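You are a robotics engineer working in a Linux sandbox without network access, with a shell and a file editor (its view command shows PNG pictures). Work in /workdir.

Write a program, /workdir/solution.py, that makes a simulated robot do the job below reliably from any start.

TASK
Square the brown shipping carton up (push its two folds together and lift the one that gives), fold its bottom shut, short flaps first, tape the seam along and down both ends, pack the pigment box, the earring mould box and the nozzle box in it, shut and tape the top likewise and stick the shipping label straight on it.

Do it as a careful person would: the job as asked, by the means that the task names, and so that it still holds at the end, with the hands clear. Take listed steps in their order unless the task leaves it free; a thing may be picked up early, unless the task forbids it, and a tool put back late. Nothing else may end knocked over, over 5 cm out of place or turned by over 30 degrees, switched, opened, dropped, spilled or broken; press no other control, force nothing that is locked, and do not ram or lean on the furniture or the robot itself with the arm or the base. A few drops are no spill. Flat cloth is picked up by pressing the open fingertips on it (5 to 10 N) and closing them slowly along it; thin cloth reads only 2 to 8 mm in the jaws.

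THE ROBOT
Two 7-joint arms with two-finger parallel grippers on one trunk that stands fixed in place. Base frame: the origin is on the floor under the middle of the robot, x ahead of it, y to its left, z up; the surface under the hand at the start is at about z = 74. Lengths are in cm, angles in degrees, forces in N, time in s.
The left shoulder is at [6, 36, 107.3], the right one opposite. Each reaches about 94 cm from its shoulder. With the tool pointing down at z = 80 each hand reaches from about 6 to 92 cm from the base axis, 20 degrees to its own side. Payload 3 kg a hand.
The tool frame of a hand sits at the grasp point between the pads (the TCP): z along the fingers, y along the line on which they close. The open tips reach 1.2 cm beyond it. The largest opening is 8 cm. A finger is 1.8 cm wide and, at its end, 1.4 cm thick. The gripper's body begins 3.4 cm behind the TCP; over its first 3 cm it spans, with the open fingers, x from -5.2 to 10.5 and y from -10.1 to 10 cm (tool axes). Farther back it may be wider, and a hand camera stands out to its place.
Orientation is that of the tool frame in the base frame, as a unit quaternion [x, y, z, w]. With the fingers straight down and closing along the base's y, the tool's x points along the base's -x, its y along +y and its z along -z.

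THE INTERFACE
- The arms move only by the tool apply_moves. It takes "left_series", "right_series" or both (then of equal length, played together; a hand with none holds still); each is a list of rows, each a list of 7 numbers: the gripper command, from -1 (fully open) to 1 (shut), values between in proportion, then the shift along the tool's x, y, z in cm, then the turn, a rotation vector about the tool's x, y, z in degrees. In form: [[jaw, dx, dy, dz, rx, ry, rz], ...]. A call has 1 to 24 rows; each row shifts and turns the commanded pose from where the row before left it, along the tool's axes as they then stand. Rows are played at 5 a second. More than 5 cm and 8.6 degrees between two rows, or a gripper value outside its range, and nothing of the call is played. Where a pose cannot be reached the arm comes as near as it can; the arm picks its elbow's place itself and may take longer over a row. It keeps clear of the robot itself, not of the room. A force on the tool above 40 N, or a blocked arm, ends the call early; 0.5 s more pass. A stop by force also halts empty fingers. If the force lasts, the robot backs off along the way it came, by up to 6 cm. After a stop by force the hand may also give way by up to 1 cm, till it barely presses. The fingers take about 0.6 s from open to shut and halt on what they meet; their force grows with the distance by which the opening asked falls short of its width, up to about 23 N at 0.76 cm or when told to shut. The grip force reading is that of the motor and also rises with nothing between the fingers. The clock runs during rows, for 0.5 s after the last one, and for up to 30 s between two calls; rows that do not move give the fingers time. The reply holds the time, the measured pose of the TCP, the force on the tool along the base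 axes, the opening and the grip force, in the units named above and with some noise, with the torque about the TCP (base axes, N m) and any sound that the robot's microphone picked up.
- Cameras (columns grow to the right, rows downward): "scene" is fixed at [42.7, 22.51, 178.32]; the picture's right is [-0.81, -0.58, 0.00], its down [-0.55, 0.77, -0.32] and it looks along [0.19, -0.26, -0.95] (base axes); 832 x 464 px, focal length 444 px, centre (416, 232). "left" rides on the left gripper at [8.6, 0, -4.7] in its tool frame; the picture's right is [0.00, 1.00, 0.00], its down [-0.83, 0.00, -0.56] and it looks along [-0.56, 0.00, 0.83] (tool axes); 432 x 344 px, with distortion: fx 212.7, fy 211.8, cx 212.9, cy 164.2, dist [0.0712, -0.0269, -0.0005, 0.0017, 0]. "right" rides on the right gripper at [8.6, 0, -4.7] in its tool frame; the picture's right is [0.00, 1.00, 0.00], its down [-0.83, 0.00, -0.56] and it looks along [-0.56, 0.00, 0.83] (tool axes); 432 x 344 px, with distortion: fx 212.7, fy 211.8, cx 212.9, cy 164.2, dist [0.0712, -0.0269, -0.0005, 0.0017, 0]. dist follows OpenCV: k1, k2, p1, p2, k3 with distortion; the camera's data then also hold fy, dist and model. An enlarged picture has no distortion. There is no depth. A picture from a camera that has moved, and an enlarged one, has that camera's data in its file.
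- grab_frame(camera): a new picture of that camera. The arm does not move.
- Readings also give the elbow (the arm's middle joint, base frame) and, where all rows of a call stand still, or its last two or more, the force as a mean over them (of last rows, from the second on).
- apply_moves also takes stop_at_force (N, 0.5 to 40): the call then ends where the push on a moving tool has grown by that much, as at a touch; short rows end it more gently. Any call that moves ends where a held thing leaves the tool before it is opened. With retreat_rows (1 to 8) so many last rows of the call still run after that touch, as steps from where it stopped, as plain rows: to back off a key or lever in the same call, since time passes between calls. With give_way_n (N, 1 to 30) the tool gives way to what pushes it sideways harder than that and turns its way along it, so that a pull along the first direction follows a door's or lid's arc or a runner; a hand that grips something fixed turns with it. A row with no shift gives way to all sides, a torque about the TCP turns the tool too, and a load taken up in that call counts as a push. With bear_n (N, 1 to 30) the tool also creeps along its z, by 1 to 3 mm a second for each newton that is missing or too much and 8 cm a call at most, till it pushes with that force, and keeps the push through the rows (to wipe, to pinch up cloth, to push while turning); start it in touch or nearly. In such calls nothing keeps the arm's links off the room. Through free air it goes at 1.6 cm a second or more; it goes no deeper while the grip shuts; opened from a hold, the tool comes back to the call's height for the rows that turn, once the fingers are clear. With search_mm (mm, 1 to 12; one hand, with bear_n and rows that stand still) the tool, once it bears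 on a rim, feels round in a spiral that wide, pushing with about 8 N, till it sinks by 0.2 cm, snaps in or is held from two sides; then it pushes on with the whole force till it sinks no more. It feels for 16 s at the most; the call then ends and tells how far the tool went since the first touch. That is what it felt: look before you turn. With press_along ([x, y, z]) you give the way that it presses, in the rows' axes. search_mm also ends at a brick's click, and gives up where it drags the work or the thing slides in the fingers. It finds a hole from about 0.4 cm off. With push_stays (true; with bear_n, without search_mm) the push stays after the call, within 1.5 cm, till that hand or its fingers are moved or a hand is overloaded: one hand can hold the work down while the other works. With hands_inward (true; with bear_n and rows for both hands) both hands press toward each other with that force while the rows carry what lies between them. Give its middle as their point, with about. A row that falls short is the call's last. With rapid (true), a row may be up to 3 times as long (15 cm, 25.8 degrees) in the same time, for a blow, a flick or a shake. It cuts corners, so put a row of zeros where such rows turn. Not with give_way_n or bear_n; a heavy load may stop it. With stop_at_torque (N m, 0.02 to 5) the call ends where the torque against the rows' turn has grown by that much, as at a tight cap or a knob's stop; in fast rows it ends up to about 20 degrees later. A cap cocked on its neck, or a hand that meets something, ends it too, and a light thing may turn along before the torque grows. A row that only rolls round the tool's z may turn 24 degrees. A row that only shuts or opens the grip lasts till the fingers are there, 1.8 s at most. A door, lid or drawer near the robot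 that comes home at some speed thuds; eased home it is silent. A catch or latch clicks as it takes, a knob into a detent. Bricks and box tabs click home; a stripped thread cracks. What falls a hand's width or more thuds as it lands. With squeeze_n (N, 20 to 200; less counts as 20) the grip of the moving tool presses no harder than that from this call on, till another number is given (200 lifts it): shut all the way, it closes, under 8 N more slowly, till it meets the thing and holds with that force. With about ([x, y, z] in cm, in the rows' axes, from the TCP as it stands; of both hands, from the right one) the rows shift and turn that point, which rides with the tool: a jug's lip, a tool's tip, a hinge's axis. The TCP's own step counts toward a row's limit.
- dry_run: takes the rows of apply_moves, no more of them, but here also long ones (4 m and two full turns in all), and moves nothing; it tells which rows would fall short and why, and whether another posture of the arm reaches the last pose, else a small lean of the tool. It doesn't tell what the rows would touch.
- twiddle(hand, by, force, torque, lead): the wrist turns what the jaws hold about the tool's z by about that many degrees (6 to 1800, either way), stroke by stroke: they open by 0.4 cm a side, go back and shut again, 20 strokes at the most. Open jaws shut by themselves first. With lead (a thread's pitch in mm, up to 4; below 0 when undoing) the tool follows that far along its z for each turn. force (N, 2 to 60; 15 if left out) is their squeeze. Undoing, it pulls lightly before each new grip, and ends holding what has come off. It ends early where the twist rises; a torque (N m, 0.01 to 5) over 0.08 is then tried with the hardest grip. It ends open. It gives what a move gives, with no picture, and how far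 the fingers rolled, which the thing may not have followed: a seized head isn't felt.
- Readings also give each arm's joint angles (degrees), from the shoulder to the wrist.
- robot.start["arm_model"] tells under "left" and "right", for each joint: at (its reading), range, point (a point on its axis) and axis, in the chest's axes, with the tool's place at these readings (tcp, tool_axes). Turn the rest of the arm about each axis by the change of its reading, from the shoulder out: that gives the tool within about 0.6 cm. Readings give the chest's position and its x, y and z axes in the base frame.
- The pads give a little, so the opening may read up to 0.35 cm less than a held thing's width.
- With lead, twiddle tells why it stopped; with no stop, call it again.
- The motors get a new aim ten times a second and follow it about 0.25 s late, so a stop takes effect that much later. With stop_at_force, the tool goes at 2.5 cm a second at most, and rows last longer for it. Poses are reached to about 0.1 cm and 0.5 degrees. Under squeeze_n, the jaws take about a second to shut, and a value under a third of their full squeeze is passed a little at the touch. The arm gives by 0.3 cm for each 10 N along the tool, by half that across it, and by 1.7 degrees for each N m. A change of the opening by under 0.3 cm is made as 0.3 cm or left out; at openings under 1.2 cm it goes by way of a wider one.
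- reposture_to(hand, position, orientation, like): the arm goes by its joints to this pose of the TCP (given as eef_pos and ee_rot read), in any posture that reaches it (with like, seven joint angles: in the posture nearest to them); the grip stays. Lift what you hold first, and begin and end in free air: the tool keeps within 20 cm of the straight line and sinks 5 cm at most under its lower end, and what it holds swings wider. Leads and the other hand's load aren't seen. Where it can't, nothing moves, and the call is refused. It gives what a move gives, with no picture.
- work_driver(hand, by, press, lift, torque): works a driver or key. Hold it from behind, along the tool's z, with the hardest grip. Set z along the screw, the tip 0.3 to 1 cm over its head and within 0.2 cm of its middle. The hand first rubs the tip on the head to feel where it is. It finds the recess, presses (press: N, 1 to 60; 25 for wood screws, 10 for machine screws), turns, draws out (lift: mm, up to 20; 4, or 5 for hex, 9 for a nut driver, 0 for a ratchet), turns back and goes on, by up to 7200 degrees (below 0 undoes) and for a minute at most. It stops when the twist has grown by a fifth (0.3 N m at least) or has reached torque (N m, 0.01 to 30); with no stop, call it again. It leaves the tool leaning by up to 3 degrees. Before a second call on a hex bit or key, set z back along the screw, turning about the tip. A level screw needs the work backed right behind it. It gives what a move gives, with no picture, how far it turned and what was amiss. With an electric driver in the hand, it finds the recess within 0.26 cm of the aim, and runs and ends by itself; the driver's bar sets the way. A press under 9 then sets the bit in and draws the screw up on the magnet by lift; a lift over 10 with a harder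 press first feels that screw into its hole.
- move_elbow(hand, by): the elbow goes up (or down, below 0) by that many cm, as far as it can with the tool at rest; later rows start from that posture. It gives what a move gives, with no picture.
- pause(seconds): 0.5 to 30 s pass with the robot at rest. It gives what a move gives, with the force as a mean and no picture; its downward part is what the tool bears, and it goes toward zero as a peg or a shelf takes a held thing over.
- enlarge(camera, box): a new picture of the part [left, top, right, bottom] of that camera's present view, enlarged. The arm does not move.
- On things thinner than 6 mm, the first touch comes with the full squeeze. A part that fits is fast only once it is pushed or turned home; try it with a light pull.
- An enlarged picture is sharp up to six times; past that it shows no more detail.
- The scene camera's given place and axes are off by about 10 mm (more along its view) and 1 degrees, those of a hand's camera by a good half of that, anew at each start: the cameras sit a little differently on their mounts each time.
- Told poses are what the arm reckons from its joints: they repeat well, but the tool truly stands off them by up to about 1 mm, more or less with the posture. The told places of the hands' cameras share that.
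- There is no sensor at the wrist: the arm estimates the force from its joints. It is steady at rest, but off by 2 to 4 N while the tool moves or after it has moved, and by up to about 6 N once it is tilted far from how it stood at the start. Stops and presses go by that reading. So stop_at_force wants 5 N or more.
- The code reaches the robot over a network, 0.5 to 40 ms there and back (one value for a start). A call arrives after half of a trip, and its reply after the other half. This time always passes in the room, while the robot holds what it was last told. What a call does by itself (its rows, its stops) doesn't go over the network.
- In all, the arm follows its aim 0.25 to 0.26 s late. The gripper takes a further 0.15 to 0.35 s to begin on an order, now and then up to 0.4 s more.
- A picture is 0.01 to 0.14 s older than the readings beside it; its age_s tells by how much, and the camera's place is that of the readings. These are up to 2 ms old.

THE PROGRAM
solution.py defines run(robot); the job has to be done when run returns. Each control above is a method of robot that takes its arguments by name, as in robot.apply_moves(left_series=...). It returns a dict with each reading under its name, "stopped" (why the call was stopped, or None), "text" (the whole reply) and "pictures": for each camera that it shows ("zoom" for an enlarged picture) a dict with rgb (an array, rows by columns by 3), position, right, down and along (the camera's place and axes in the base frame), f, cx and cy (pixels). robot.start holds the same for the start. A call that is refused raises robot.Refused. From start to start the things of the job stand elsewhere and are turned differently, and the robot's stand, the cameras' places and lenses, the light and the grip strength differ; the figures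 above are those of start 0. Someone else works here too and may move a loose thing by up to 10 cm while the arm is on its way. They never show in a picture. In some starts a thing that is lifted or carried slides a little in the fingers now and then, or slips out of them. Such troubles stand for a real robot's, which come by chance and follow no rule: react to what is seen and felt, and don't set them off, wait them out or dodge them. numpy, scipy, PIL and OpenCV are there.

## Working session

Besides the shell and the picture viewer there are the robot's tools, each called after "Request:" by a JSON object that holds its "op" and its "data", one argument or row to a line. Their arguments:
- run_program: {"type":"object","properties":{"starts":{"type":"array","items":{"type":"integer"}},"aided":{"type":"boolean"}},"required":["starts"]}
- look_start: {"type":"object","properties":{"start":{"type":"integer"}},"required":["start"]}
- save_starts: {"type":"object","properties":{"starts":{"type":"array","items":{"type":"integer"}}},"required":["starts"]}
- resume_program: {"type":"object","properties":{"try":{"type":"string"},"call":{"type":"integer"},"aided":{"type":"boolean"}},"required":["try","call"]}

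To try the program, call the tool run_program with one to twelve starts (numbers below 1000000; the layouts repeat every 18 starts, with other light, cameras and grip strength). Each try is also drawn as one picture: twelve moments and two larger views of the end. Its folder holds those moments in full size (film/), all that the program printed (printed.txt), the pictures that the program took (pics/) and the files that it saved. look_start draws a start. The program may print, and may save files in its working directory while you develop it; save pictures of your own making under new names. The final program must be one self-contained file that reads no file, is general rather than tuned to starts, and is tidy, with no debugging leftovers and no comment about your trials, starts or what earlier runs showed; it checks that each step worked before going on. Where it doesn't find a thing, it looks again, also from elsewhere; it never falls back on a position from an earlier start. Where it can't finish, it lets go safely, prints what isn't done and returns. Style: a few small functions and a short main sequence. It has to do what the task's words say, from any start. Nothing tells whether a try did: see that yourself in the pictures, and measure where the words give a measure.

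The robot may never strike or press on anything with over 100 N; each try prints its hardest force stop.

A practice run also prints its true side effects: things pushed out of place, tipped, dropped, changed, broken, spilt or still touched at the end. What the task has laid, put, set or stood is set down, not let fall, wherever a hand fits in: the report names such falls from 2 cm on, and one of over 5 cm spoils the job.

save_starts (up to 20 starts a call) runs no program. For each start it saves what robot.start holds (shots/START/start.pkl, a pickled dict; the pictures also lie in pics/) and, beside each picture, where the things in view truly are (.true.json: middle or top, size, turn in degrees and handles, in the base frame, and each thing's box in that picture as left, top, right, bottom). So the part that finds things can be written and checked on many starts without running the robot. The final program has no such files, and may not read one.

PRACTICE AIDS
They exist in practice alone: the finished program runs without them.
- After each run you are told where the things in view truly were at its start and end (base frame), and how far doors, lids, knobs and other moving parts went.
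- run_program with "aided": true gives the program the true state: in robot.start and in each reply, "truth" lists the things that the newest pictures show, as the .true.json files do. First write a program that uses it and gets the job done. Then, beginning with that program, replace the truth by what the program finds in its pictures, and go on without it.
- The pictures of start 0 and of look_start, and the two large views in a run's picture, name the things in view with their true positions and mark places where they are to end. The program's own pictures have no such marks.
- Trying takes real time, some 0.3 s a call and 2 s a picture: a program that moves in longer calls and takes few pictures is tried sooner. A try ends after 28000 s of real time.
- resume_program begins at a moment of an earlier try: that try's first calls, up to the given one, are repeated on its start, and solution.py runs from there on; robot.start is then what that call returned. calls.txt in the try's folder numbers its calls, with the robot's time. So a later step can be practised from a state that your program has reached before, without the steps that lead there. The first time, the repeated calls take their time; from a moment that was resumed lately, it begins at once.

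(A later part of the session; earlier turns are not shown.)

```bash
cd /workdir; cat -n src/50_steps.py
```

```text
     1	
     2	
     3	# ------------------------------------------------------------------------ setting the carton up
     4	
     5	def survey(bench):
     6	    """Find everything and calibrate the cameras on the flat carton."""
     7	    carton, views = bench.carton, {}
     8	    bench.find(bench.gun)
     9	    bench.find(carton)
    10	    carton.place[FLAPS['skew']] = FLAT
    11	    for hand in HANDS:
    12	        views[hand] = []
    13	        for turn in (-65, -10, 40):
    14	            bench.lookout(hand, carton.at + SHORT / 2 * carton.axes[0], turn * SIDE[hand])
    15	            views[hand].append(bench.view(hand, carton))
    16	        bench.park(hand)
    17	    carton.place = search(carton, views['left'] + views['right'], carton.place, 13, range(-42, 43, 3))
    18	    bench.errors = mount_errors(carton, {**views, 'scene': [bench.view('scene', carton)]})
    19	    bench.first_middle = carton.at + SHORT / 2 * carton.axes[0]
    20	    for thing in (bench.gun, bench.feeder, *bench.boxes):
    21	        bench.find(thing)
    22	
    23	
    24	def folds(carton, skew, shift, slack=0.0):
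    25	    """The left fingertips behind the fold that stays down and the right ones astride the fold that rises."""
    26	    along, ahead, _ = carton.axes
    27	    middle = carton.at + shift * np.clip((skew - 25) / 30, 0, 1) * along
    28	    push = np.interp(skew, [8, 15, 30, 50], [0.7, 0.6, 0.3, 0.25]) - slack
    29	    tilt = np.interp(skew, [15, 25, 52, 62], [6, 3, 3, 13])
    30	    height = np.interp(skew, [15, 25], [0.19, 0.35]) + 1.8 * sin(tilt)
    31	
    32	    def wall(level):
    33	        return ((level - CARD) * cos(skew) - CARD) / sin(max(skew, 1))
    34	    by_tip = push + np.interp(skew, [45, 55], [0, 1]) * wall(height)
    35	    by_body = wall(height + 5.9 * cos(tilt) + 4.3 * sin(tilt)) + 5.9 * sin(tilt) - 4.3 * cos(tilt) + 0.1 - slack
    36	    left = middle + (min(by_tip, by_body) - LONG / 2) * along + height * Z
    37	    rise = CARD + SHORT * sin(skew) + np.interp(skew, [15, 40, 70, 85, 100, 130], [0, 0.1, 0.1, -0.1, -0.1, 0.25])
    38	    right = middle + (LONG / 2 + SHORT * cos(skew) - push) * along + rise * Z
    39	    fork = turned(np.interp(skew, [60, 78], [15, 0]) * ahead) @ leaning(-ahead)
    40	    return touching(left, leaning(-along, tilt), 5.5, TIP_EDGE), touching(right, fork, 3, TIP - 1.5 * Y)
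    41	
    42	
    43	def square_up(bench):
    44	    """Push the folds together, lift the one that gives and bend it past square, so that it stays."""
    45	    arms, carton, cloud = bench.arms, bench.carton, bench.obstacles()
    46	    along, skew = carton.axes[0], carton.place[3] if carton.place[3] > 8 else FLAT
    47	
    48	    def room(shift):
    49	        taken = clamp(carton.at + shift * along + 9.5 * Z, along, LONG / 2 + 1.5, TIPPING[0])
    50	        return margin(cloud, **both([taken] + [folds(carton, angle, shift) for angle in (50, 65, 100)]))
    51	    shift = choose((12, 10, 8, 6, 4, 2, 0), room) if skew < 25 else 0
    52	    arms.travel(**{hand: shifted(pose, 9 * Z) for hand, pose in zip(HANDS, folds(carton, skew, shift, 1.9))})
    53	    bench.confirm(carton, *CAMERAS)
    54	    arms.move(2, **both([folds(carton, skew, shift, 1.9)]))
    55	    arms.move(0.5, 1, **both(folds(carton, skew, shift, slack) for slack in (1.7, 0)))
    56	    arms.move(0.4, 1, **both(folds(carton, angle, shift) for angle in (skew, 8, 15) if angle >= skew))
    57	    arms.move(1.2, 1, **both(folds(carton, angle, shift) for angle in range(20, 101, 5) if angle >= skew))
    58	    arms.move(3, left=[shifted(arms.aim['left'], up * Z - back * along) for back, up in ((4, 5), (7, 18))])
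    59	    arms.move(1.2, right=[folds(carton, angle, shift)[1] for angle in range(105, 136, 5)])
    60	    arms.move(right=shifted(arms.aim['right'], -0.25 * Z))
    61	    arms.wait(6)
    62	    arms.move(1.5, right=[shifted(folds(carton, angle, shift)[1], Z * np.interp(angle, [90, 115, 130], [1.1, 0.3, 0.05]))
    63	                          for angle in range(135, 89, -5)])
    64	    carton.place[:2] += shift * along[:2]
    65	    require(abs(bench.watch(skew=89)[0] - 90) < 7, 'the carton is not square')
    66	
    67	
    68	def clamp(middle, across, half, roll):
    69	    """Both hands' fingertips on opposite walls, rolled about the line between them."""
    70	    way, lean = cos(roll) * np.cross(Z, across) - sin(roll) * Z, 14 * sin(roll)
    71	    return [touching(middle - (half + 0.9 * abs(sin(lean))) * inward, frame(cos(lean) * inward + sin(lean) * way, way), 5.5)
    72	            for inward in (across, -across)]
    73	
    74	
    75	def handy_turn(middle, across, half):
    76	    """By how much the carton has to be turned before the left wrist can get into the clamp."""
    77	    bend = left_bend(clamp(middle, across, half, 180)[0])
    78	    return 0 if bend < -26 else -(bend + 38) / 1.5
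    79	
    80	
    81	def swivel(bench, side, half, height):
    82	    """Turn the carton on the spot, where need be, between fingertips on two walls; side is the right one's bearing."""
    83	    arms, carton = bench.arms, bench.carton
    84	    turn = handy_turn(carton.at, heading(carton.place[2] + side), half)
    85	
    86	    def pair(part, slack, up=0):
    87	        across = heading(carton.place[2] + side + part * turn)
    88	        return [touching(carton.at + (half + slack) * out + (height + up) * Z, leaning(out, 25), 5.5, TIP_EDGE)
    89	                for out in (-across, across)]
    90	    if turn:
    91	        arms.travel(**dict(zip(HANDS, pair(0, 3, 10))))
    92	        bench.confirm(carton, *CAMERAS)
    93	        arms.move(**both([pair(0, 1.5)]))
    94	        arms.move(0.7, 2, **both(pair(part, -0.15) for part in np.linspace(0, 1, 13)))
    95	        arms.move(2, **both([pair(1, 1.5), pair(1, 3, 10)]))
    96	        carton.place[2] += turn
    97	        bench.watch()
    98	
    99	
   100	def face_each_other(bench, side, half, height, roll):
   101	    """Bring the hands to both sides above the carton, in the posture in which they can roll."""
   102	    swivel(bench, side, half, height)
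   103	    across = heading(bench.carton.place[2] + side)
   104	    for hand, pose in zip(HANDS, clamp(bench.carton.at + 32 * Z, across, half + 5, roll)):
   105	        bench.arms.reposture(hand, pose, [*CLAMPING[hand], roll - 240])
   106	    bench.arms.move(**both([clamp(bench.carton.at + 22 * Z, across, half + 3, roll)]))
   107	    bench.confirm(bench.carton, *CAMERAS)
   108	
   109	
   110	def flip(bench, half, start, end, parts, place):
   111	    """Clamp the carton, lift it, roll it and set it down as this model; start and end are (middle, across, roll)."""
   112	    arms = bench.arms
   113	
   114	    def at(part, slack=-0.45, height=None):
   115	        middle, across, roll = (first + part * (last - first) for first, last in zip(start, end))
   116	        middle = middle if height is None else np.array([*middle[:2], TABLE + height])
   117	        return clamp(middle, unit(across), half + slack, roll)
   118	    arms.move(**both([at(0, 1.5)]))
   119	    arms.move(0.6, 2, **both([at(0)]))
   120	    arms.move(2, **both(at(part, height=18) for part in np.linspace(0, 1, 31)))
   121	    bench.carton.parts, bench.carton.place = parts, np.array([*place, bench.carton.place[3], 0, 0, 0, 0])
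   122	    arms.move(2, **both([at(1, height=end[0][2] - TABLE + 1.5)]))
   123	    arms.move(0.6, 2, **both([at(1)]))
   124	    arms.move(0.4, **both([at(1, 0.5)]))
   125	    arms.move(**both([at(1, 2), at(1, 4, 30)]))
   126	    bench.watch()
   127	
   128	
   129	def spots_near(bench, point):
   130	    """Places on the table where the carton might stand, the nearest to the point first."""
   131	    spots = [bench.first_middle + [dx, dy, 0] for dx in range(-3, 8) for dy in range(-16, 19, 2)]
   132	    return sorted(spots, key=lambda spot: np.linalg.norm(spot[:2] - point[:2]))
   133	
   134	
   135	def work_place(bench):
   136	    """Where and how turned the carton is to stand: clear of the other things and handy for both arms."""
   137	    def facing(spot):
   138	        arm = (spot - SHOULDER['right'])[:2]
   139	        return min(45, bearing(arm) + 1.3 * max(0, 58 - np.linalg.norm(arm)))
   140	
   141	    def room(spot):
   142	        far, left = heading(facing(spot)), heading(facing(spot) + 90)
   143	        across = turned(handy_turn(spot, -left, SHORT / 2) * Z) @ -left
   144	        pairs = [clamp(spot + 11.4 * Z, across, SHORT / 2 + 2, 90), clamp(spot + 6.2 * Z, across, SHORT / 2 + 2, 270),
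   145	                 spreaders(spot + 17 * Z, left, 0, 10, 1)]
   146	        return min(cloud.query(spot + 2 * Z)[0] - 13, margin(cloud, **both(pairs)),
   147	                   margin(cloud, left=[touching(spot + 25 * Z - 5 * far, leaning(unit(left - far), 15), 7)]))
   148	    cloud = bench.obstacles()
   149	    spot = choose(spots_near(bench, [59, -16]), room, 1.5)
   150	    return np.array([*spot[:2], facing(spot)])
   151	
   152	
   153	def stand_on_top_flaps(bench):
   154	    carton, cloud, half, held = bench.carton, bench.obstacles(), LONG / 2 + CARD, np.array([2.14, 0, 12.05])
   155	
   156	    def room(spot):
   157	        pairs = (clamp(spot + held, -Y, half + slack, TIPPING[1]) for slack in (0, 2))
   158	        return min(cloud.query(spot + 2 * Z)[0] - 12, margin(cloud, **both(pairs)))
   159	    if carton.parts is lying_carton:
   160	        goal = choose(spots_near(bench, work_place(bench)), room, 2.7)
   161	        face_each_other(bench, 0, half, 10, TIPPING[0])
   162	        middle = carton.at + 9.5 * (Z + cos(carton.place[3]) * carton.axes[0])
   163	        flip(bench, half, (middle, carton.axes[0], TIPPING[0]), (goal + held, -Y, TIPPING[1]), carton_on_flaps, [*goal[:2], 90])
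   164	
   165	
   166	def rim(carton):
   167	    """The middle between the hinges of the upper long flaps."""
   168	    return carton.at + (17.15 if carton.parts is carton_on_flaps else 10.28) * Z
   169	
   170	
   171	def bring(bench, goal):
   172	    """Take the carton by its right or its near flap and slide it to the goal (x, y, yaw)."""
   173	    arms, carton = bench.arms, bench.carton
   174	    side, width = (-90, SHORT) if carton.parts is carton_on_flaps else (180, LONG)
   175	    if np.all(abs(carton.place[:3] - goal) < [1.5, 1.5, 5]):
   176	        return
   177	
   178	    def pinch(part, gap, up=0.0):
   179	        x, y, yaw = carton.place[:3] + part * (goal - carton.place[:3])
   180	        point = np.array([x, y, rim(carton)[2] + 5.3 + up]) + (width + CARD) / 2 * heading(yaw + side)
   181	        return Pose(point, leaning(heading(yaw + side - 90)), gap)
   182	    arms.travel(right=pinch(0, 4, 8))
   183	    bench.confirm(carton, *CAMERAS)
   184	    bench.park('left')
   185	    arms.move(right=pinch(0, 4))
   186	    arms.grip('right', 0, squeeze_n=20)
   187	    arms.move(1.5, 2, right=[pinch(part, 0, 0.3) for part in np.linspace(0, 1, 12)] + [pinch(1, 0)])
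   188	    arms.grip('right', 4)
   189	    carton.place[:3] = goal
   190	    bench.watch()
   191	    require(np.all(abs(carton.place[:3] - goal) < [2, 2, 8]), 'the carton did not come along')
   192	
   193	
   194	def bring_to_work_place(bench):
   195	    bring(bench, work_place(bench))
   196	
   197	
   198	def turn_over(bench):
   199	    carton, half = bench.carton, SHORT / 2 + CARD
   200	    if carton.parts is carton_on_flaps:
   201	        face_each_other(bench, -90, half, 13, 90)
   202	        middle, across = carton.at, -carton.axes[1]
   203	        flip(bench, half, (middle + 11.4 * Z, across, 90), (middle + 6.2 * Z, across, 270), carton_on_bottom, carton.place[:3])
   204	
   205	
   206	# ------------------------------------------------------------------------------ folding flaps
   207	
   208	def spreaders(top, left, angle, radius=5.2, back=0.0):
   209	    """Both hands' fingertips on the inner faces of the long flaps, opened outward by the angle."""
   210	    return [touching(top + (SHORT / 2 + radius * sin(angle) - back) * out + radius * cos(angle) * Z, leaning(out, 21), 0,
   211	                     TIP + 0.9 * X) for out in (left, -left)]
   212	
   213	
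   214	def spread_long_flaps(bench):
   215	    """Bend the long flaps outward, out of the way of the hands."""
   216	    arms, carton = bench.arms, bench.carton
   217	    arms.travel(**dict(zip(HANDS, spreaders(rim(carton), carton.axes[1], 0, 15, -3))))
   218	    bench.confirm(carton, *CAMERAS)
   219	    top, left = rim(carton), carton.axes[1]
   220	    arms.move(3, **both(spreaders(top, left, 0, radius, 1.5) for radius in (10, 5.2)))
   221	    arms.move(1, **both(spreaders(top, left, angle) for angle in (*range(0, 91, 10), 95)))
   222	    arms.wait(3)
   223	    arms.move(2, **both(spreaders(top, left, angle, back=0.5) for angle in (75, 60, 45, 30, 15)))
   224	    require(max(bench.watch(left=-53, right=-53)) < -35, 'the long flaps did not stay out')
   225	
   226	
   227	def fold_short_flap(bench, name):
   228	    """Draw the flap over by its free edge and crease it."""
   229	    arms, carton = bench.arms, bench.carton
   230	
   231	    def finger(inward, up):
   232	        ahead = (LONG / 2 - inward) * (1 if name == 'far' else -1)
   233	        return touching(rim(carton) + ahead * carton.axes[0] + (up - CARD) * Z, leaning(carton.axes[1]), 0)
   234	
   235	    def on_edge(angle, up):
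   236	        return finger(7 * sin(angle) - CARD / 2 * cos(angle) - 0.3,
   237	                      7 * cos(angle) + CARD / 2 * sin(angle) * (1 + sin(angle) ** 2) + up)
   238	    arms.travel(right=on_edge(0, 6))
   239	    bench.confirm(carton, *CAMERAS)
   240	    start = carton.place[FLAPS[name]] if abs(carton.place[FLAPS[name]]) > 8 else 0
   241	    angles = [*np.arange(start + 4, 28, 4), *(angle for angle in (30, 36, 42, 50, 60, 70, 80, 90) if angle > start)]
   242	    arms.move(right=on_edge(start, 0.8))
   243	    arms.move(0.4, 1, right=on_edge(start, -0.15))
   244	    arms.move(1.3, right=[on_edge(angle, np.interp(angle, [10, 60], [-0.2, 0])) for angle in angles] + [finger(6.3, -1.8)])
   245	    arms.wait(5)
   246	    arms.move(2, right=[on_edge(90, 0.3), on_edge(75, 0.5), on_edge(60, 1)])
   247	    require(bench.watch(**{name: 65})[0] > 45, f'the {name} short flap sprang back')
   248	
   249	
   250	def fold_long_flaps(bench):
   251	    """Push the long flaps over the short ones, which the right hand holds down at first, and crease them."""
   252	    arms, carton = bench.arms, bench.carton
   253	    first = {hand: carton.place[FLAPS[hand]] - 7 for hand in HANDS}
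   254	
   255	    def pusher(hand, angle, off):
   256	        out = SIDE[hand] * carton.axes[1]
   257	        axes, normal = leaning(turned(-15 * (hand == 'left') * Z) @ out, 35), cos(angle) * out + sin(angle) * Z
   258	        point = rim(carton) + SHORT / 2 * out + 4.3 * (cos(angle) * Z - sin(angle) * out)
   259	        return touching(point + (CARD + off + abs(normal @ axes) @ [0.9, 1.2, 0]) * normal, axes, 0)
   260	
   261	    def way_in(hand):
   262	        near, out = pusher(hand, first[hand], 1.5), 4 * SIDE[hand] * carton.axes[1]
   263	        return [shifted(near, out + 14 * Z), shifted(near, out), near]
   264	
   265	    def push(hand):
   266	        angles = [*np.arange(first[hand], 90, 10), 90]
   267	        arms.move(1.4, **{hand: [pusher(hand, angle, np.interp(angle, [60, 90], [-0.2, -0.6])) for angle in angles]})
   268	
   269	    def holder(up):
   270	        return touching(rim(carton) + up * Z - 4.5 * carton.axes[1], leaning(-carton.axes[1], 22), 8)
   271	    arms.travel(left=way_in('left')[0], right=holder(12))
   272	    bench.confirm(carton, *CAMERAS)
   273	    arms.move(left=way_in('left')[1:])
   274	    if carton.place[FLAPS['right']] < 10:
   275	        arms.move(right=holder(5))
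   276	        arms.move(0.8, 2, right=holder(-0.8))
   277	    push('left')
   278	    arms.move(right=[holder(12), *way_in('right')])
   279	    push('right')
   280	    arms.wait(8)
   281	    arms.move(2, **{hand: [pusher(hand, angle, 0.5) for angle in (80, 60, 40)] + [pusher(hand, 40, 8)] for hand in HANDS})
   282	    carton.place[[FLAPS['far'], FLAPS['near']]] = 75
   283	    require(min(bench.watch(left=50, right=50)) > 42, 'the long flaps sprang back')
```

```bash
cd /workdir; cat src/60_tape.py src/70_pack.py src/90_main.py
```

```text
# ------------------------------------------------------------------------------------ taping

def gun_grip(slip=np.zeros(6)):
    """The gun's pose in the tool frame, once it has slipped by this shift and turn."""
    axes = leaning(-X, 17.6).T @ turned(slip[3:])
    return Pose(axes @ (slip[:3] - HANDLE), axes, 0)


def holding(grip, point, place, axes):
    """The hand's pose that brings this point of the gun to the place, with the gun along these axes."""
    tool = axes @ grip.axes.T
    return Pose(place - axes @ point - tool @ grip.at, tool, 0)


def roller_at(carton, grip, ahead, up, tilt):
    """The roller over the seam, measured from the middle of the top, with the gun's nose tilted from straight down."""
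    far, left, _ = carton.axes
    nose = sin(tilt) * far - cos(tilt) * Z
    place = rim(carton) + ahead * far + (CARD / 2 + up) * Z
    return holding(grip, ROLLER, place, np.column_stack([nose, np.cross(nose, left), -left]))


def over_gun(gun, grip, up):
    return holding(grip, np.zeros(3), gun.at + up * Z, gun.axes.T)


def take_gun(bench):
    arms, gun = bench.arms, bench.gun
    bench.find(gun)
    arms.travel(right=over_gun(gun, gun_grip(), 14)._replace(gap=4.5))
    bench.confirm(gun, 'right')
    bench.gun_home = gun.place.copy() if bench.gun_home is None else bench.gun_home
    arms.move(right=over_gun(gun, gun_grip(), 3)._replace(gap=4.5))
    arms.move(1, 1, right=over_gun(gun, gun_grip(), 0)._replace(gap=4.5))
    require(arms.grip('right', 0, squeeze_n=200) > 1.2, 'the gun is not in the fingers')


def lay_gun_down(bench, grip):
    arms, gun = bench.arms, bench.gun
    gun.place = bench.gun_home.copy()
    arms.move(2, right=shifted(arms.aim['right'], 8 * Z))
    bench.park('left')
    arms.move(right=[over_gun(gun, grip, 32), over_gun(gun, grip, 2)])
    arms.move(0.5, 2, right=over_gun(gun, grip, 0))
    arms.grip('right', 4.5)


def measure_grip(bench):
    """How the gun really sits in the right hand, from two views of its handle."""
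    hand, views = bench.arms.pose('right'), []

    def beside(turn):
        return viewpoint(hand.at + 2 * Z, heading(bench.carton.place[2] + turn), 29, 18)
    first = choose(range(75, 116, 5), lambda turn: spare_reach('left', beside(turn)))
    for turn in (first, first + 40):
        bench.arms.move(hold=2, left=beside(turn))
        views.append(bench.view('left', bench.gun, ['left']))

    def shapes(slip, view):
        grip = gun_grip(slip)
        return [view.project(hand.at + (grip.at + gun_handle(-4.05) @ grip.axes.T) @ hand.axes.T)]
    slip, quality = fit(views, 'red', shapes, np.zeros(6), [1, 0.02, 0.15, 0.1, 0.5, 0.1])
    require(quality > 0.5, 'the gun is not seen in the hand')
    return gun_grip(slip)


def lay_tape(bench, grip):
    """Roll the tape up the far wall, along the seam and down the near wall, and tear it off.

    The arm gives where the roller presses, so its reading tells where the wall and the top really are.
    """
    arms, carton = bench.arms, bench.carton

    def top(ahead, aside, up):
        return rim(carton) + np.array([ahead, aside, CARD / 2 + up]) @ carton.axes

    def roll(step, *stations):
        arms.move(step, 2, right=[roller_at(carton, grip, *station) for station in stations])
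        hand = arms.pose('right')
        return carton.axes @ (hand.at + hand.axes @ (grip.at + grip.axes @ ROLLER) - top(0, 0, 0))

    def on_seam(aside, up):
        return touching(top(-5.2, aside, up), leaning(heading(carton.place[2] + 135), 15), 7.2)

    def on_edge(aside, up):
        return touching(top(0, aside, up), leaning(carton.axes[1], 30), 5.2, TIP + 0.9 * X)
    arms.move(left=on_seam(12, 14))
    bench.confirm(carton, 'left', 'scene')
    roll(3, (13.5, -4.3, 10))
    arms.settle('right')
    arms.move(left=[on_seam(3, 8.5), on_seam(0, 6.5)])
    arms.move(0.7, 2, left=on_seam(0, -0.7))
    arms.sounds.clear()
    carton.place[:2] += (roll(0.5, (10.7, -4.3, 10))[0] - 11.4) * carton.axes[0, :2]
    roll(0.5, (10.7, -4.3, 10), (10.7, -1, 10))
    require('rip' in arms.sounds, 'the tape did not take')
    height = roll(0.5, *[(10.2 + 0.5 * cos(angle), sin(angle) - 0.2, 10) for angle in (0, 30, 60, 90)], (6, 0.8, 10))[2]
    grip = shifted(grip, (height - 1.2) * grip.axes[:, 0])
    arms.move(1, left=on_seam(0, 1))
    arms.move(left=[shifted(on_seam(8, 6), -3 * carton.axes[0]), on_edge(14, 6), on_edge(6.5, 3)])
    arms.move(0.7, 2, left=on_edge(6.5, -0.8))
    roll(1, (3, 0.8, 10), (-3, 0.8, 30), (-9.7, 0.8, 54))
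    height = roll(0.3, (-10.5, 0.9, 54), (-11.6, 0.7, 54), (-12.3, 0, 54), (-12.4, -1.5, 54))[2]
    require(height < -1.2, 'the roller is caught on the rim')
    wall = roll(0.3, (-11, -1.5, 54))[0] + 0.5
    roll(0.4, (wall, -1.5, 54), (wall, -3.8, 54))
    require('snap' not in arms.sounds, 'the tape tore too soon')
    for tilt in range(54, 29, -4):
        if arms.sounds[-1] != 'snap':
            roll(0.4, (wall, -4.6, tilt))
    require('snap' in arms.sounds, 'the tape did not tear off')
    roll(1.5, (-13.5, -4.6, 38), (-16, 0, 30))


def tape_seam(bench):
    arms, grip = bench.arms, gun_grip()
    take_gun(bench)
    try:
        arms.rise('right')
        arms.move(3, 2, right=roller_at(bench.carton, grip, 14, 8, 10))
        grip = measure_grip(bench)
        lay_tape(bench, grip)
    finally:
        with contextlib.suppress(Trouble):
            require(arms.pose('right').gap > 1.2, 'the gun has dropped')
            lay_gun_down(bench, grip)
    require(min(bench.watch(left=89, right=89, far=89, near=89)[:2]) > 65, 'the tape does not hold the flaps')


def put_gun_back(bench):
    """See that the gun lies where it was taken from."""
    def at_home():
        bench.find(bench.gun)
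        return np.all(abs(bench.gun.place - bench.gun_home) < [2.5, 2.5, 15])
    if not at_home():
        take_gun(bench)
        lay_gun_down(bench, gun_grip())
        require(at_home(), 'the gun is not in its place')
    bench.gun_home = None


# ---------------------------------------------------------------------- packing and labelling

def grasps(box):
    """Ways (hand, pose) to take the box by one end; leaning over that end lets the other one hang low."""
    length, width, height = np.ptp(box.parts()[0], axis=0)
    for hand, side in itertools.product(HANDS[::-1], (box.axes[0], -box.axes[0])):
        toward_shoulder = unit(np.cross(Z, SHOULDER[hand] - box.at))
        for axes in [leaning(side, lean) for lean in (0, 15, 25)] + [turned(lean * toward_shoulder) @ leaning(side) for lean in (10, 20, 30)]:
            point = box.at + (length / 2 - 1.6) * side + (height - 0.65 - width / 2 * abs(axes[2, 1])) * Z
            yield hand, touching(point, axes, width + 2.2)


def in_hand(box, grasp):
    return (box.solids()[0] - grasp.at) @ grasp.axes


def plan_pick(bench, box, floor, spots=()):
    """Where the carton should stand for the box to be taken (here or on one of the spots), and the best grasp."""
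    carton, things, options = bench.carton, bench.obstacles(), []
    for spot in sorted([carton.at, *spots], key=lambda spot: np.linalg.norm(spot - carton.at)):
        place = np.r_[spot[:2], min(carton.place[2], bearing(spot - SHOULDER['right']) + 12), carton.place[3:]]
        cloud = bench.obstacles(*carton.solids(place), but=box)
        free = things.query(np.linspace(carton.at, spot, 5)[1:] + 2 * Z)[0].min() - 12 if any(spot - carton.at) else np.inf
        for hand, grasp in grasps(box):
            reach = min(spare_reach(arm, Pose(spot + ahead * carton.axes[0] + 15 * Z, leaning(X), 4))
                        for arm, ahead in ((hand, 4), ('right', -11))) - 1
            room = margin(cloud, **{hand: [shifted(grasp, up * Z) for up in (0, 4, 8, 16)]})
            twist = (attitude(hand, grasp)[1] - 25) / 5
            sinks = DEEPEST + 0.35 - floor - in_hand(box, grasp)[:, 2].mean() - box.parts()[0][:, 2].mean()
            options.append((max(np.ceil(sinks - 0.1), 2), min(free, reach, room, twist), place[:3], hand, grasp))
    return choose(sorted(options, key=lambda option: option[0]), lambda option: option[1], 0.7)[2:]


def take_box(bench, box, floor):
    """Move the carton out of the way if need be and grip the box; gives the hand and the box's corners in it."""
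    arms = bench.arms
    bench.look(box, 'scene')
    spots = [bench.first_middle + [dx, dy, 0] for dx in (-3, 1) for dy in range(-20, 21, 5)]
    bring(bench, plan_pick(bench, box, floor, spots)[0])
    hand, grasp = plan_pick(bench, box, floor)[1:]
    bench.park(*set(HANDS) - {hand})
    arms.travel(**{hand: shifted(grasp, 11 * Z)})
    bench.confirm(box, hand)
    grasp = min((pose for _, pose in grasps(box)), key=lambda pose: np.linalg.norm(pose.axes - grasp.axes))
    arms.move(**{hand: [shifted(grasp, 8 * Z), shifted(grasp, 2 * Z)]})
    arms.move(1, 1, **{hand: grasp})
    require(arms.grip(hand, 0, squeeze_n=20) > 2, f'the {box.name} is not in the fingers')
    return hand, in_hand(box, grasp)


def lower_into(bench, hand, corners, end, floor):
    """Set the held box, whose corners are given in the tool frame, down against one end of the carton."""
    arms, carton = bench.arms, bench.carton
    ahead, low = min(LONG / 2 + corners[:, 0].min(), 3.8), max(DEEPEST, floor + corners[:, 2].max())

    def inside(short, up):
        return Pose(carton.at + end * (ahead - short) * carton.axes[0] + up * Z, leaning(-end * carton.axes[0]), 0)
    arms.travel(**{hand: inside(1, 30)})
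    bench.look(carton, *CAMERAS)
    require(arms.pose(hand).gap > 2, 'the box has slipped out')
    arms.move(3, **{hand: [inside(1, 26), inside(1, 11)]})
    arms.move(0.7, 2, **{hand: [inside(0, 9), inside(0, low)]})
    arms.grip(hand, arms.pose(hand).gap + 1.2)
    arms.move(2, 1, **{hand: [inside(0.5, 24)._replace(gap=arms.aim[hand].gap)]})


def seen_inside(bench, box, camera):
    view, carton = bench.view(camera, box), bench.carton
    floor = carton.at + np.mgrid[-9:10, -6:7, 4:5].T[0] @ carton.axes
    return np.nansum(view.sample(box.colour, view.project(floor))) > 8


def pack(bench, name, end, floor):
    """Put the box at the near (-1) or far (1) end of the carton, on something that high."""
    box = next(box for box in bench.boxes if box.name == name)
    bench.park(*HANDS)
    if not seen_inside(bench, box, 'scene'):
        hand, corners = take_box(bench, box, floor)
        lower_into(bench, hand, corners, end, floor)
        require(seen_inside(bench, box, hand), f'the {name} is not seen in the carton')
    bench.watch()
    bench.boxes.remove(box)


def label_hand(tip, toward, pitch, gap, swing, roll=0):
    """The jaws on both faces of a label that points that way and down, with the wrist swung aside."""
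    axes = frame(cos(pitch) * toward - sin(pitch) * Z, np.cross(Z, toward))
    return touching(tip - 0.6 * abs(sin(swing)) * axes[:, 2], axes @ turned(swing * Y) @ turned(roll * Z), gap)


def bend_left_wrist(arms, pose):
    """Go to a pose in free air with the wrist bent sideways, so that the tool can lie flat."""
    arms.reposture('left', pose, [15, 10, 15, 120, -65 * np.sign(left_bend(pose)), 50, -20])


def label_spot(carton, way, ahead, up):
    """A point over the left flap, from the middle of the label, which is laid away from the robot (1) or toward it."""
    return rim(carton) + np.array([way * (ahead - 2.5), 3.5, CARD / 2 + up]) @ carton.axes


def take_label(bench):
    """Pinch the end that overhangs the feeder and peel the label off, in a grip in which it can be laid, too."""
    arms, carton, cloud = bench.arms, bench.carton, bench.obstacles(but=bench.feeder)
    bench.find(bench.feeder)
    label = Thing('label', 'white', cuboid(*LABEL, 7.55, 7.45), bench.feeder.place - 4 * bench.feeder.axes[0])

    def at(ahead, up, gap, *grip):
        return label_hand(label.at + (ahead - 3.4) * label.axes[0] + (7.5 + up) * Z, label.axes[0], 50, gap, *grip)

    def room(option):
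        way, swing = option
        taking, laying = at(0, 0, 3, swing), label_hand(label_spot(carton, way, -3, 2), way * carton.axes[0], 50, 0, swing)
        distance = np.linalg.norm(wrist_of(taking) - SHOULDER['left'])
        return min(distance - 32, (abs(left_bend(taking)) - 35) / 5, margin(cloud, left=[taking, laying]) - 1)
    way, swing = choose([(1, 0), (1, -15), (1, 15), (1, -30), (1, 30), (-1, 55)], room)
    grip = swing, 0 if left_bend(at(0, 0, 3, swing)) > 0 else 180
    bend_left_wrist(arms, at(10, 25, 3.2, *grip))
    arms.move(hold=1, left=at(1, 12, 3.2, *grip))
    require(bench.look(label, 'left', within=3), 'the label is not seen on the feeder')
    arms.move(2, left=[at(-2, 4, 3.2, *grip), at(-2, 0.4, 3.2, *grip)])
    arms.move(0.6, 2, left=[at(0.3, 0.2, 3.2, *grip), at(0.6, 1.2, 2, *grip)])
    arms.grip('left', 0, squeeze_n=200)
    arms.move(0.5, left=[at(0.3, 3, 0, *grip), at(1, 6, 0, *grip), at(3, 14, 0, *grip)])
    arms.move(left=at(4, 18, 0, *grip))
    arms.reposture('left', bench.parked('left')._replace(gap=0), UPRIGHT)
    require(not bench.look(label, 'scene', within=1), 'the label stayed on the feeder')
    bench.label_grip, bench.waiting_gap['left'] = (way, grip), 0


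def stick_label(bench):
    """Lay the label along the left flap; the right hand holds it while the left lets go, and dabs it down."""
    arms, carton, (way, grip) = bench.arms, bench.carton, bench.label_grip

    def giver(ahead, up, pitch, gap=0):
        return label_hand(label_spot(carton, way, ahead, up), way * carton.axes[0], pitch, gap, *grip)

    def presser(ahead, up, back=0):
        axes = leaning(heading(carton.place[2] - 90 + 55 * way), 28)
        return touching(label_spot(carton, way, ahead, up), axes, 8, TIP + [0.9, 4.7 * way, back])
    bench.watch()
    arms.move(right=viewpoint(rim(carton), -carton.axes[1], 45, 40))
    bend_left_wrist(arms, giver(-1.6, 22, 35))
    arms.move(hold=1, left=giver(-1.6, 8, 35))
    bench.confirm(carton, 'right', 'scene')
    arms.move(0.6, 2, left=[giver(-1.6, 5.7, 35), giver(-2.4, 4.2, 40), giver(-2.9, 2.7, 45), giver(-3.2, 1.7, 50)])
    arms.move(right=[shifted(presser(4, 0, 12), -10 * carton.axes[1]), presser(4, 0, 6), presser(4, 0, 2)])
    arms.move(0.5, 2, right=presser(4, -0.6))
    arms.grip('left', 1.3)
    bench.waiting_gap['left'] = 8
    arms.move(0.5, left=[giver(-5, 2.1, 50, 1.3), giver(-8, 4.2, 50, 1.3)])
    arms.move(left=[shifted(giver(-8, up, 50, 1.3), aside * carton.axes[1]) for aside, up in ((14, 7), (20, 16))])
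    arms.move(0.6, right=[presser(ahead, up) for ahead in np.linspace(4, -4, 7) for up in (0.8, -0.5, -0.5, 0.8)])


def check_label(bench):
    carton, (way, _) = bench.carton, bench.label_grip
    bench.watch()
    label = Thing('label', 'white', cuboid(*LABEL, 10.55, 10.45), [*label_spot(carton, way, 0, 0)[:2], carton.place[2]])
    require(bench.look(label, *CAMERAS, within=4), 'the label is not seen on the carton')
    require(abs(label.place[2] - carton.place[2]) < 6, 'the label is not straight')


# ----------------------------------------------------------------------------------- the job

def let_go(bench):
    """Back off, open the fingers and take the hands away."""
    arms = bench.arms
    arms.settle(*HANDS)
    for action in (lambda: arms.move(1, **{hand: shifted(pose, -2 * pose.axes[:, 2]) for hand, pose in arms.aim.items()}),
                   lambda: bench.park(*HANDS)):
        try:
            action()
        except Exception as trouble:
            print('While backing off:', trouble)


def attempt(bench, title, step, *arguments):
    for number in range(TRIES):
        try:
            if number and step is not survey:
                bench.watch()
            step(bench, *arguments)
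            return True
        except Exception as trouble:
            print(f'Trying to {title}: {trouble}')
            let_go(bench)
    return False


def shutting(end):
    return [(f'open the long {end} flaps out', spread_long_flaps)] * (end == 'bottom') + [
        (f'fold the far {end} flap', fold_short_flap, 'far'), (f'fold the near {end} flap', fold_short_flap, 'near'),
        (f'fold the long {end} flaps', fold_long_flaps), (f'tape the {end}', tape_seam),
        ('put the tape gun back', put_gun_back)]


STEPS = [('find the things', survey), ('square the carton up', square_up), ('stand it up', stand_on_top_flaps),
         ('turn it lengthwise', bring_to_work_place), *shutting('bottom'), ('turn it over', turn_over),
         ('open the long top flaps out', spread_long_flaps), ('pack the pigment box', pack, 'pigment box', -1, 0.8),
         ('pack the earring mould box', pack, 'earring mould box', 1, 0.8), ('pack the nozzle box', pack, 'nozzle box', -1, 4.3),
         ('bring the carton back', bring_to_work_place), *shutting('top'),
         ('take the label', take_label), ('stick the label on', stick_label), ('see it sit straight', check_label)]


def run(robot):
    bench = Bench(robot)
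    undone = list(itertools.dropwhile(lambda step: attempt(bench, *step), STEPS))
    bench.waiting_gap['left'] = 8
    let_go(bench)
    print('Not done: ' + ', '.join(step[0] for step in undone) if undone else 'Done.')
```

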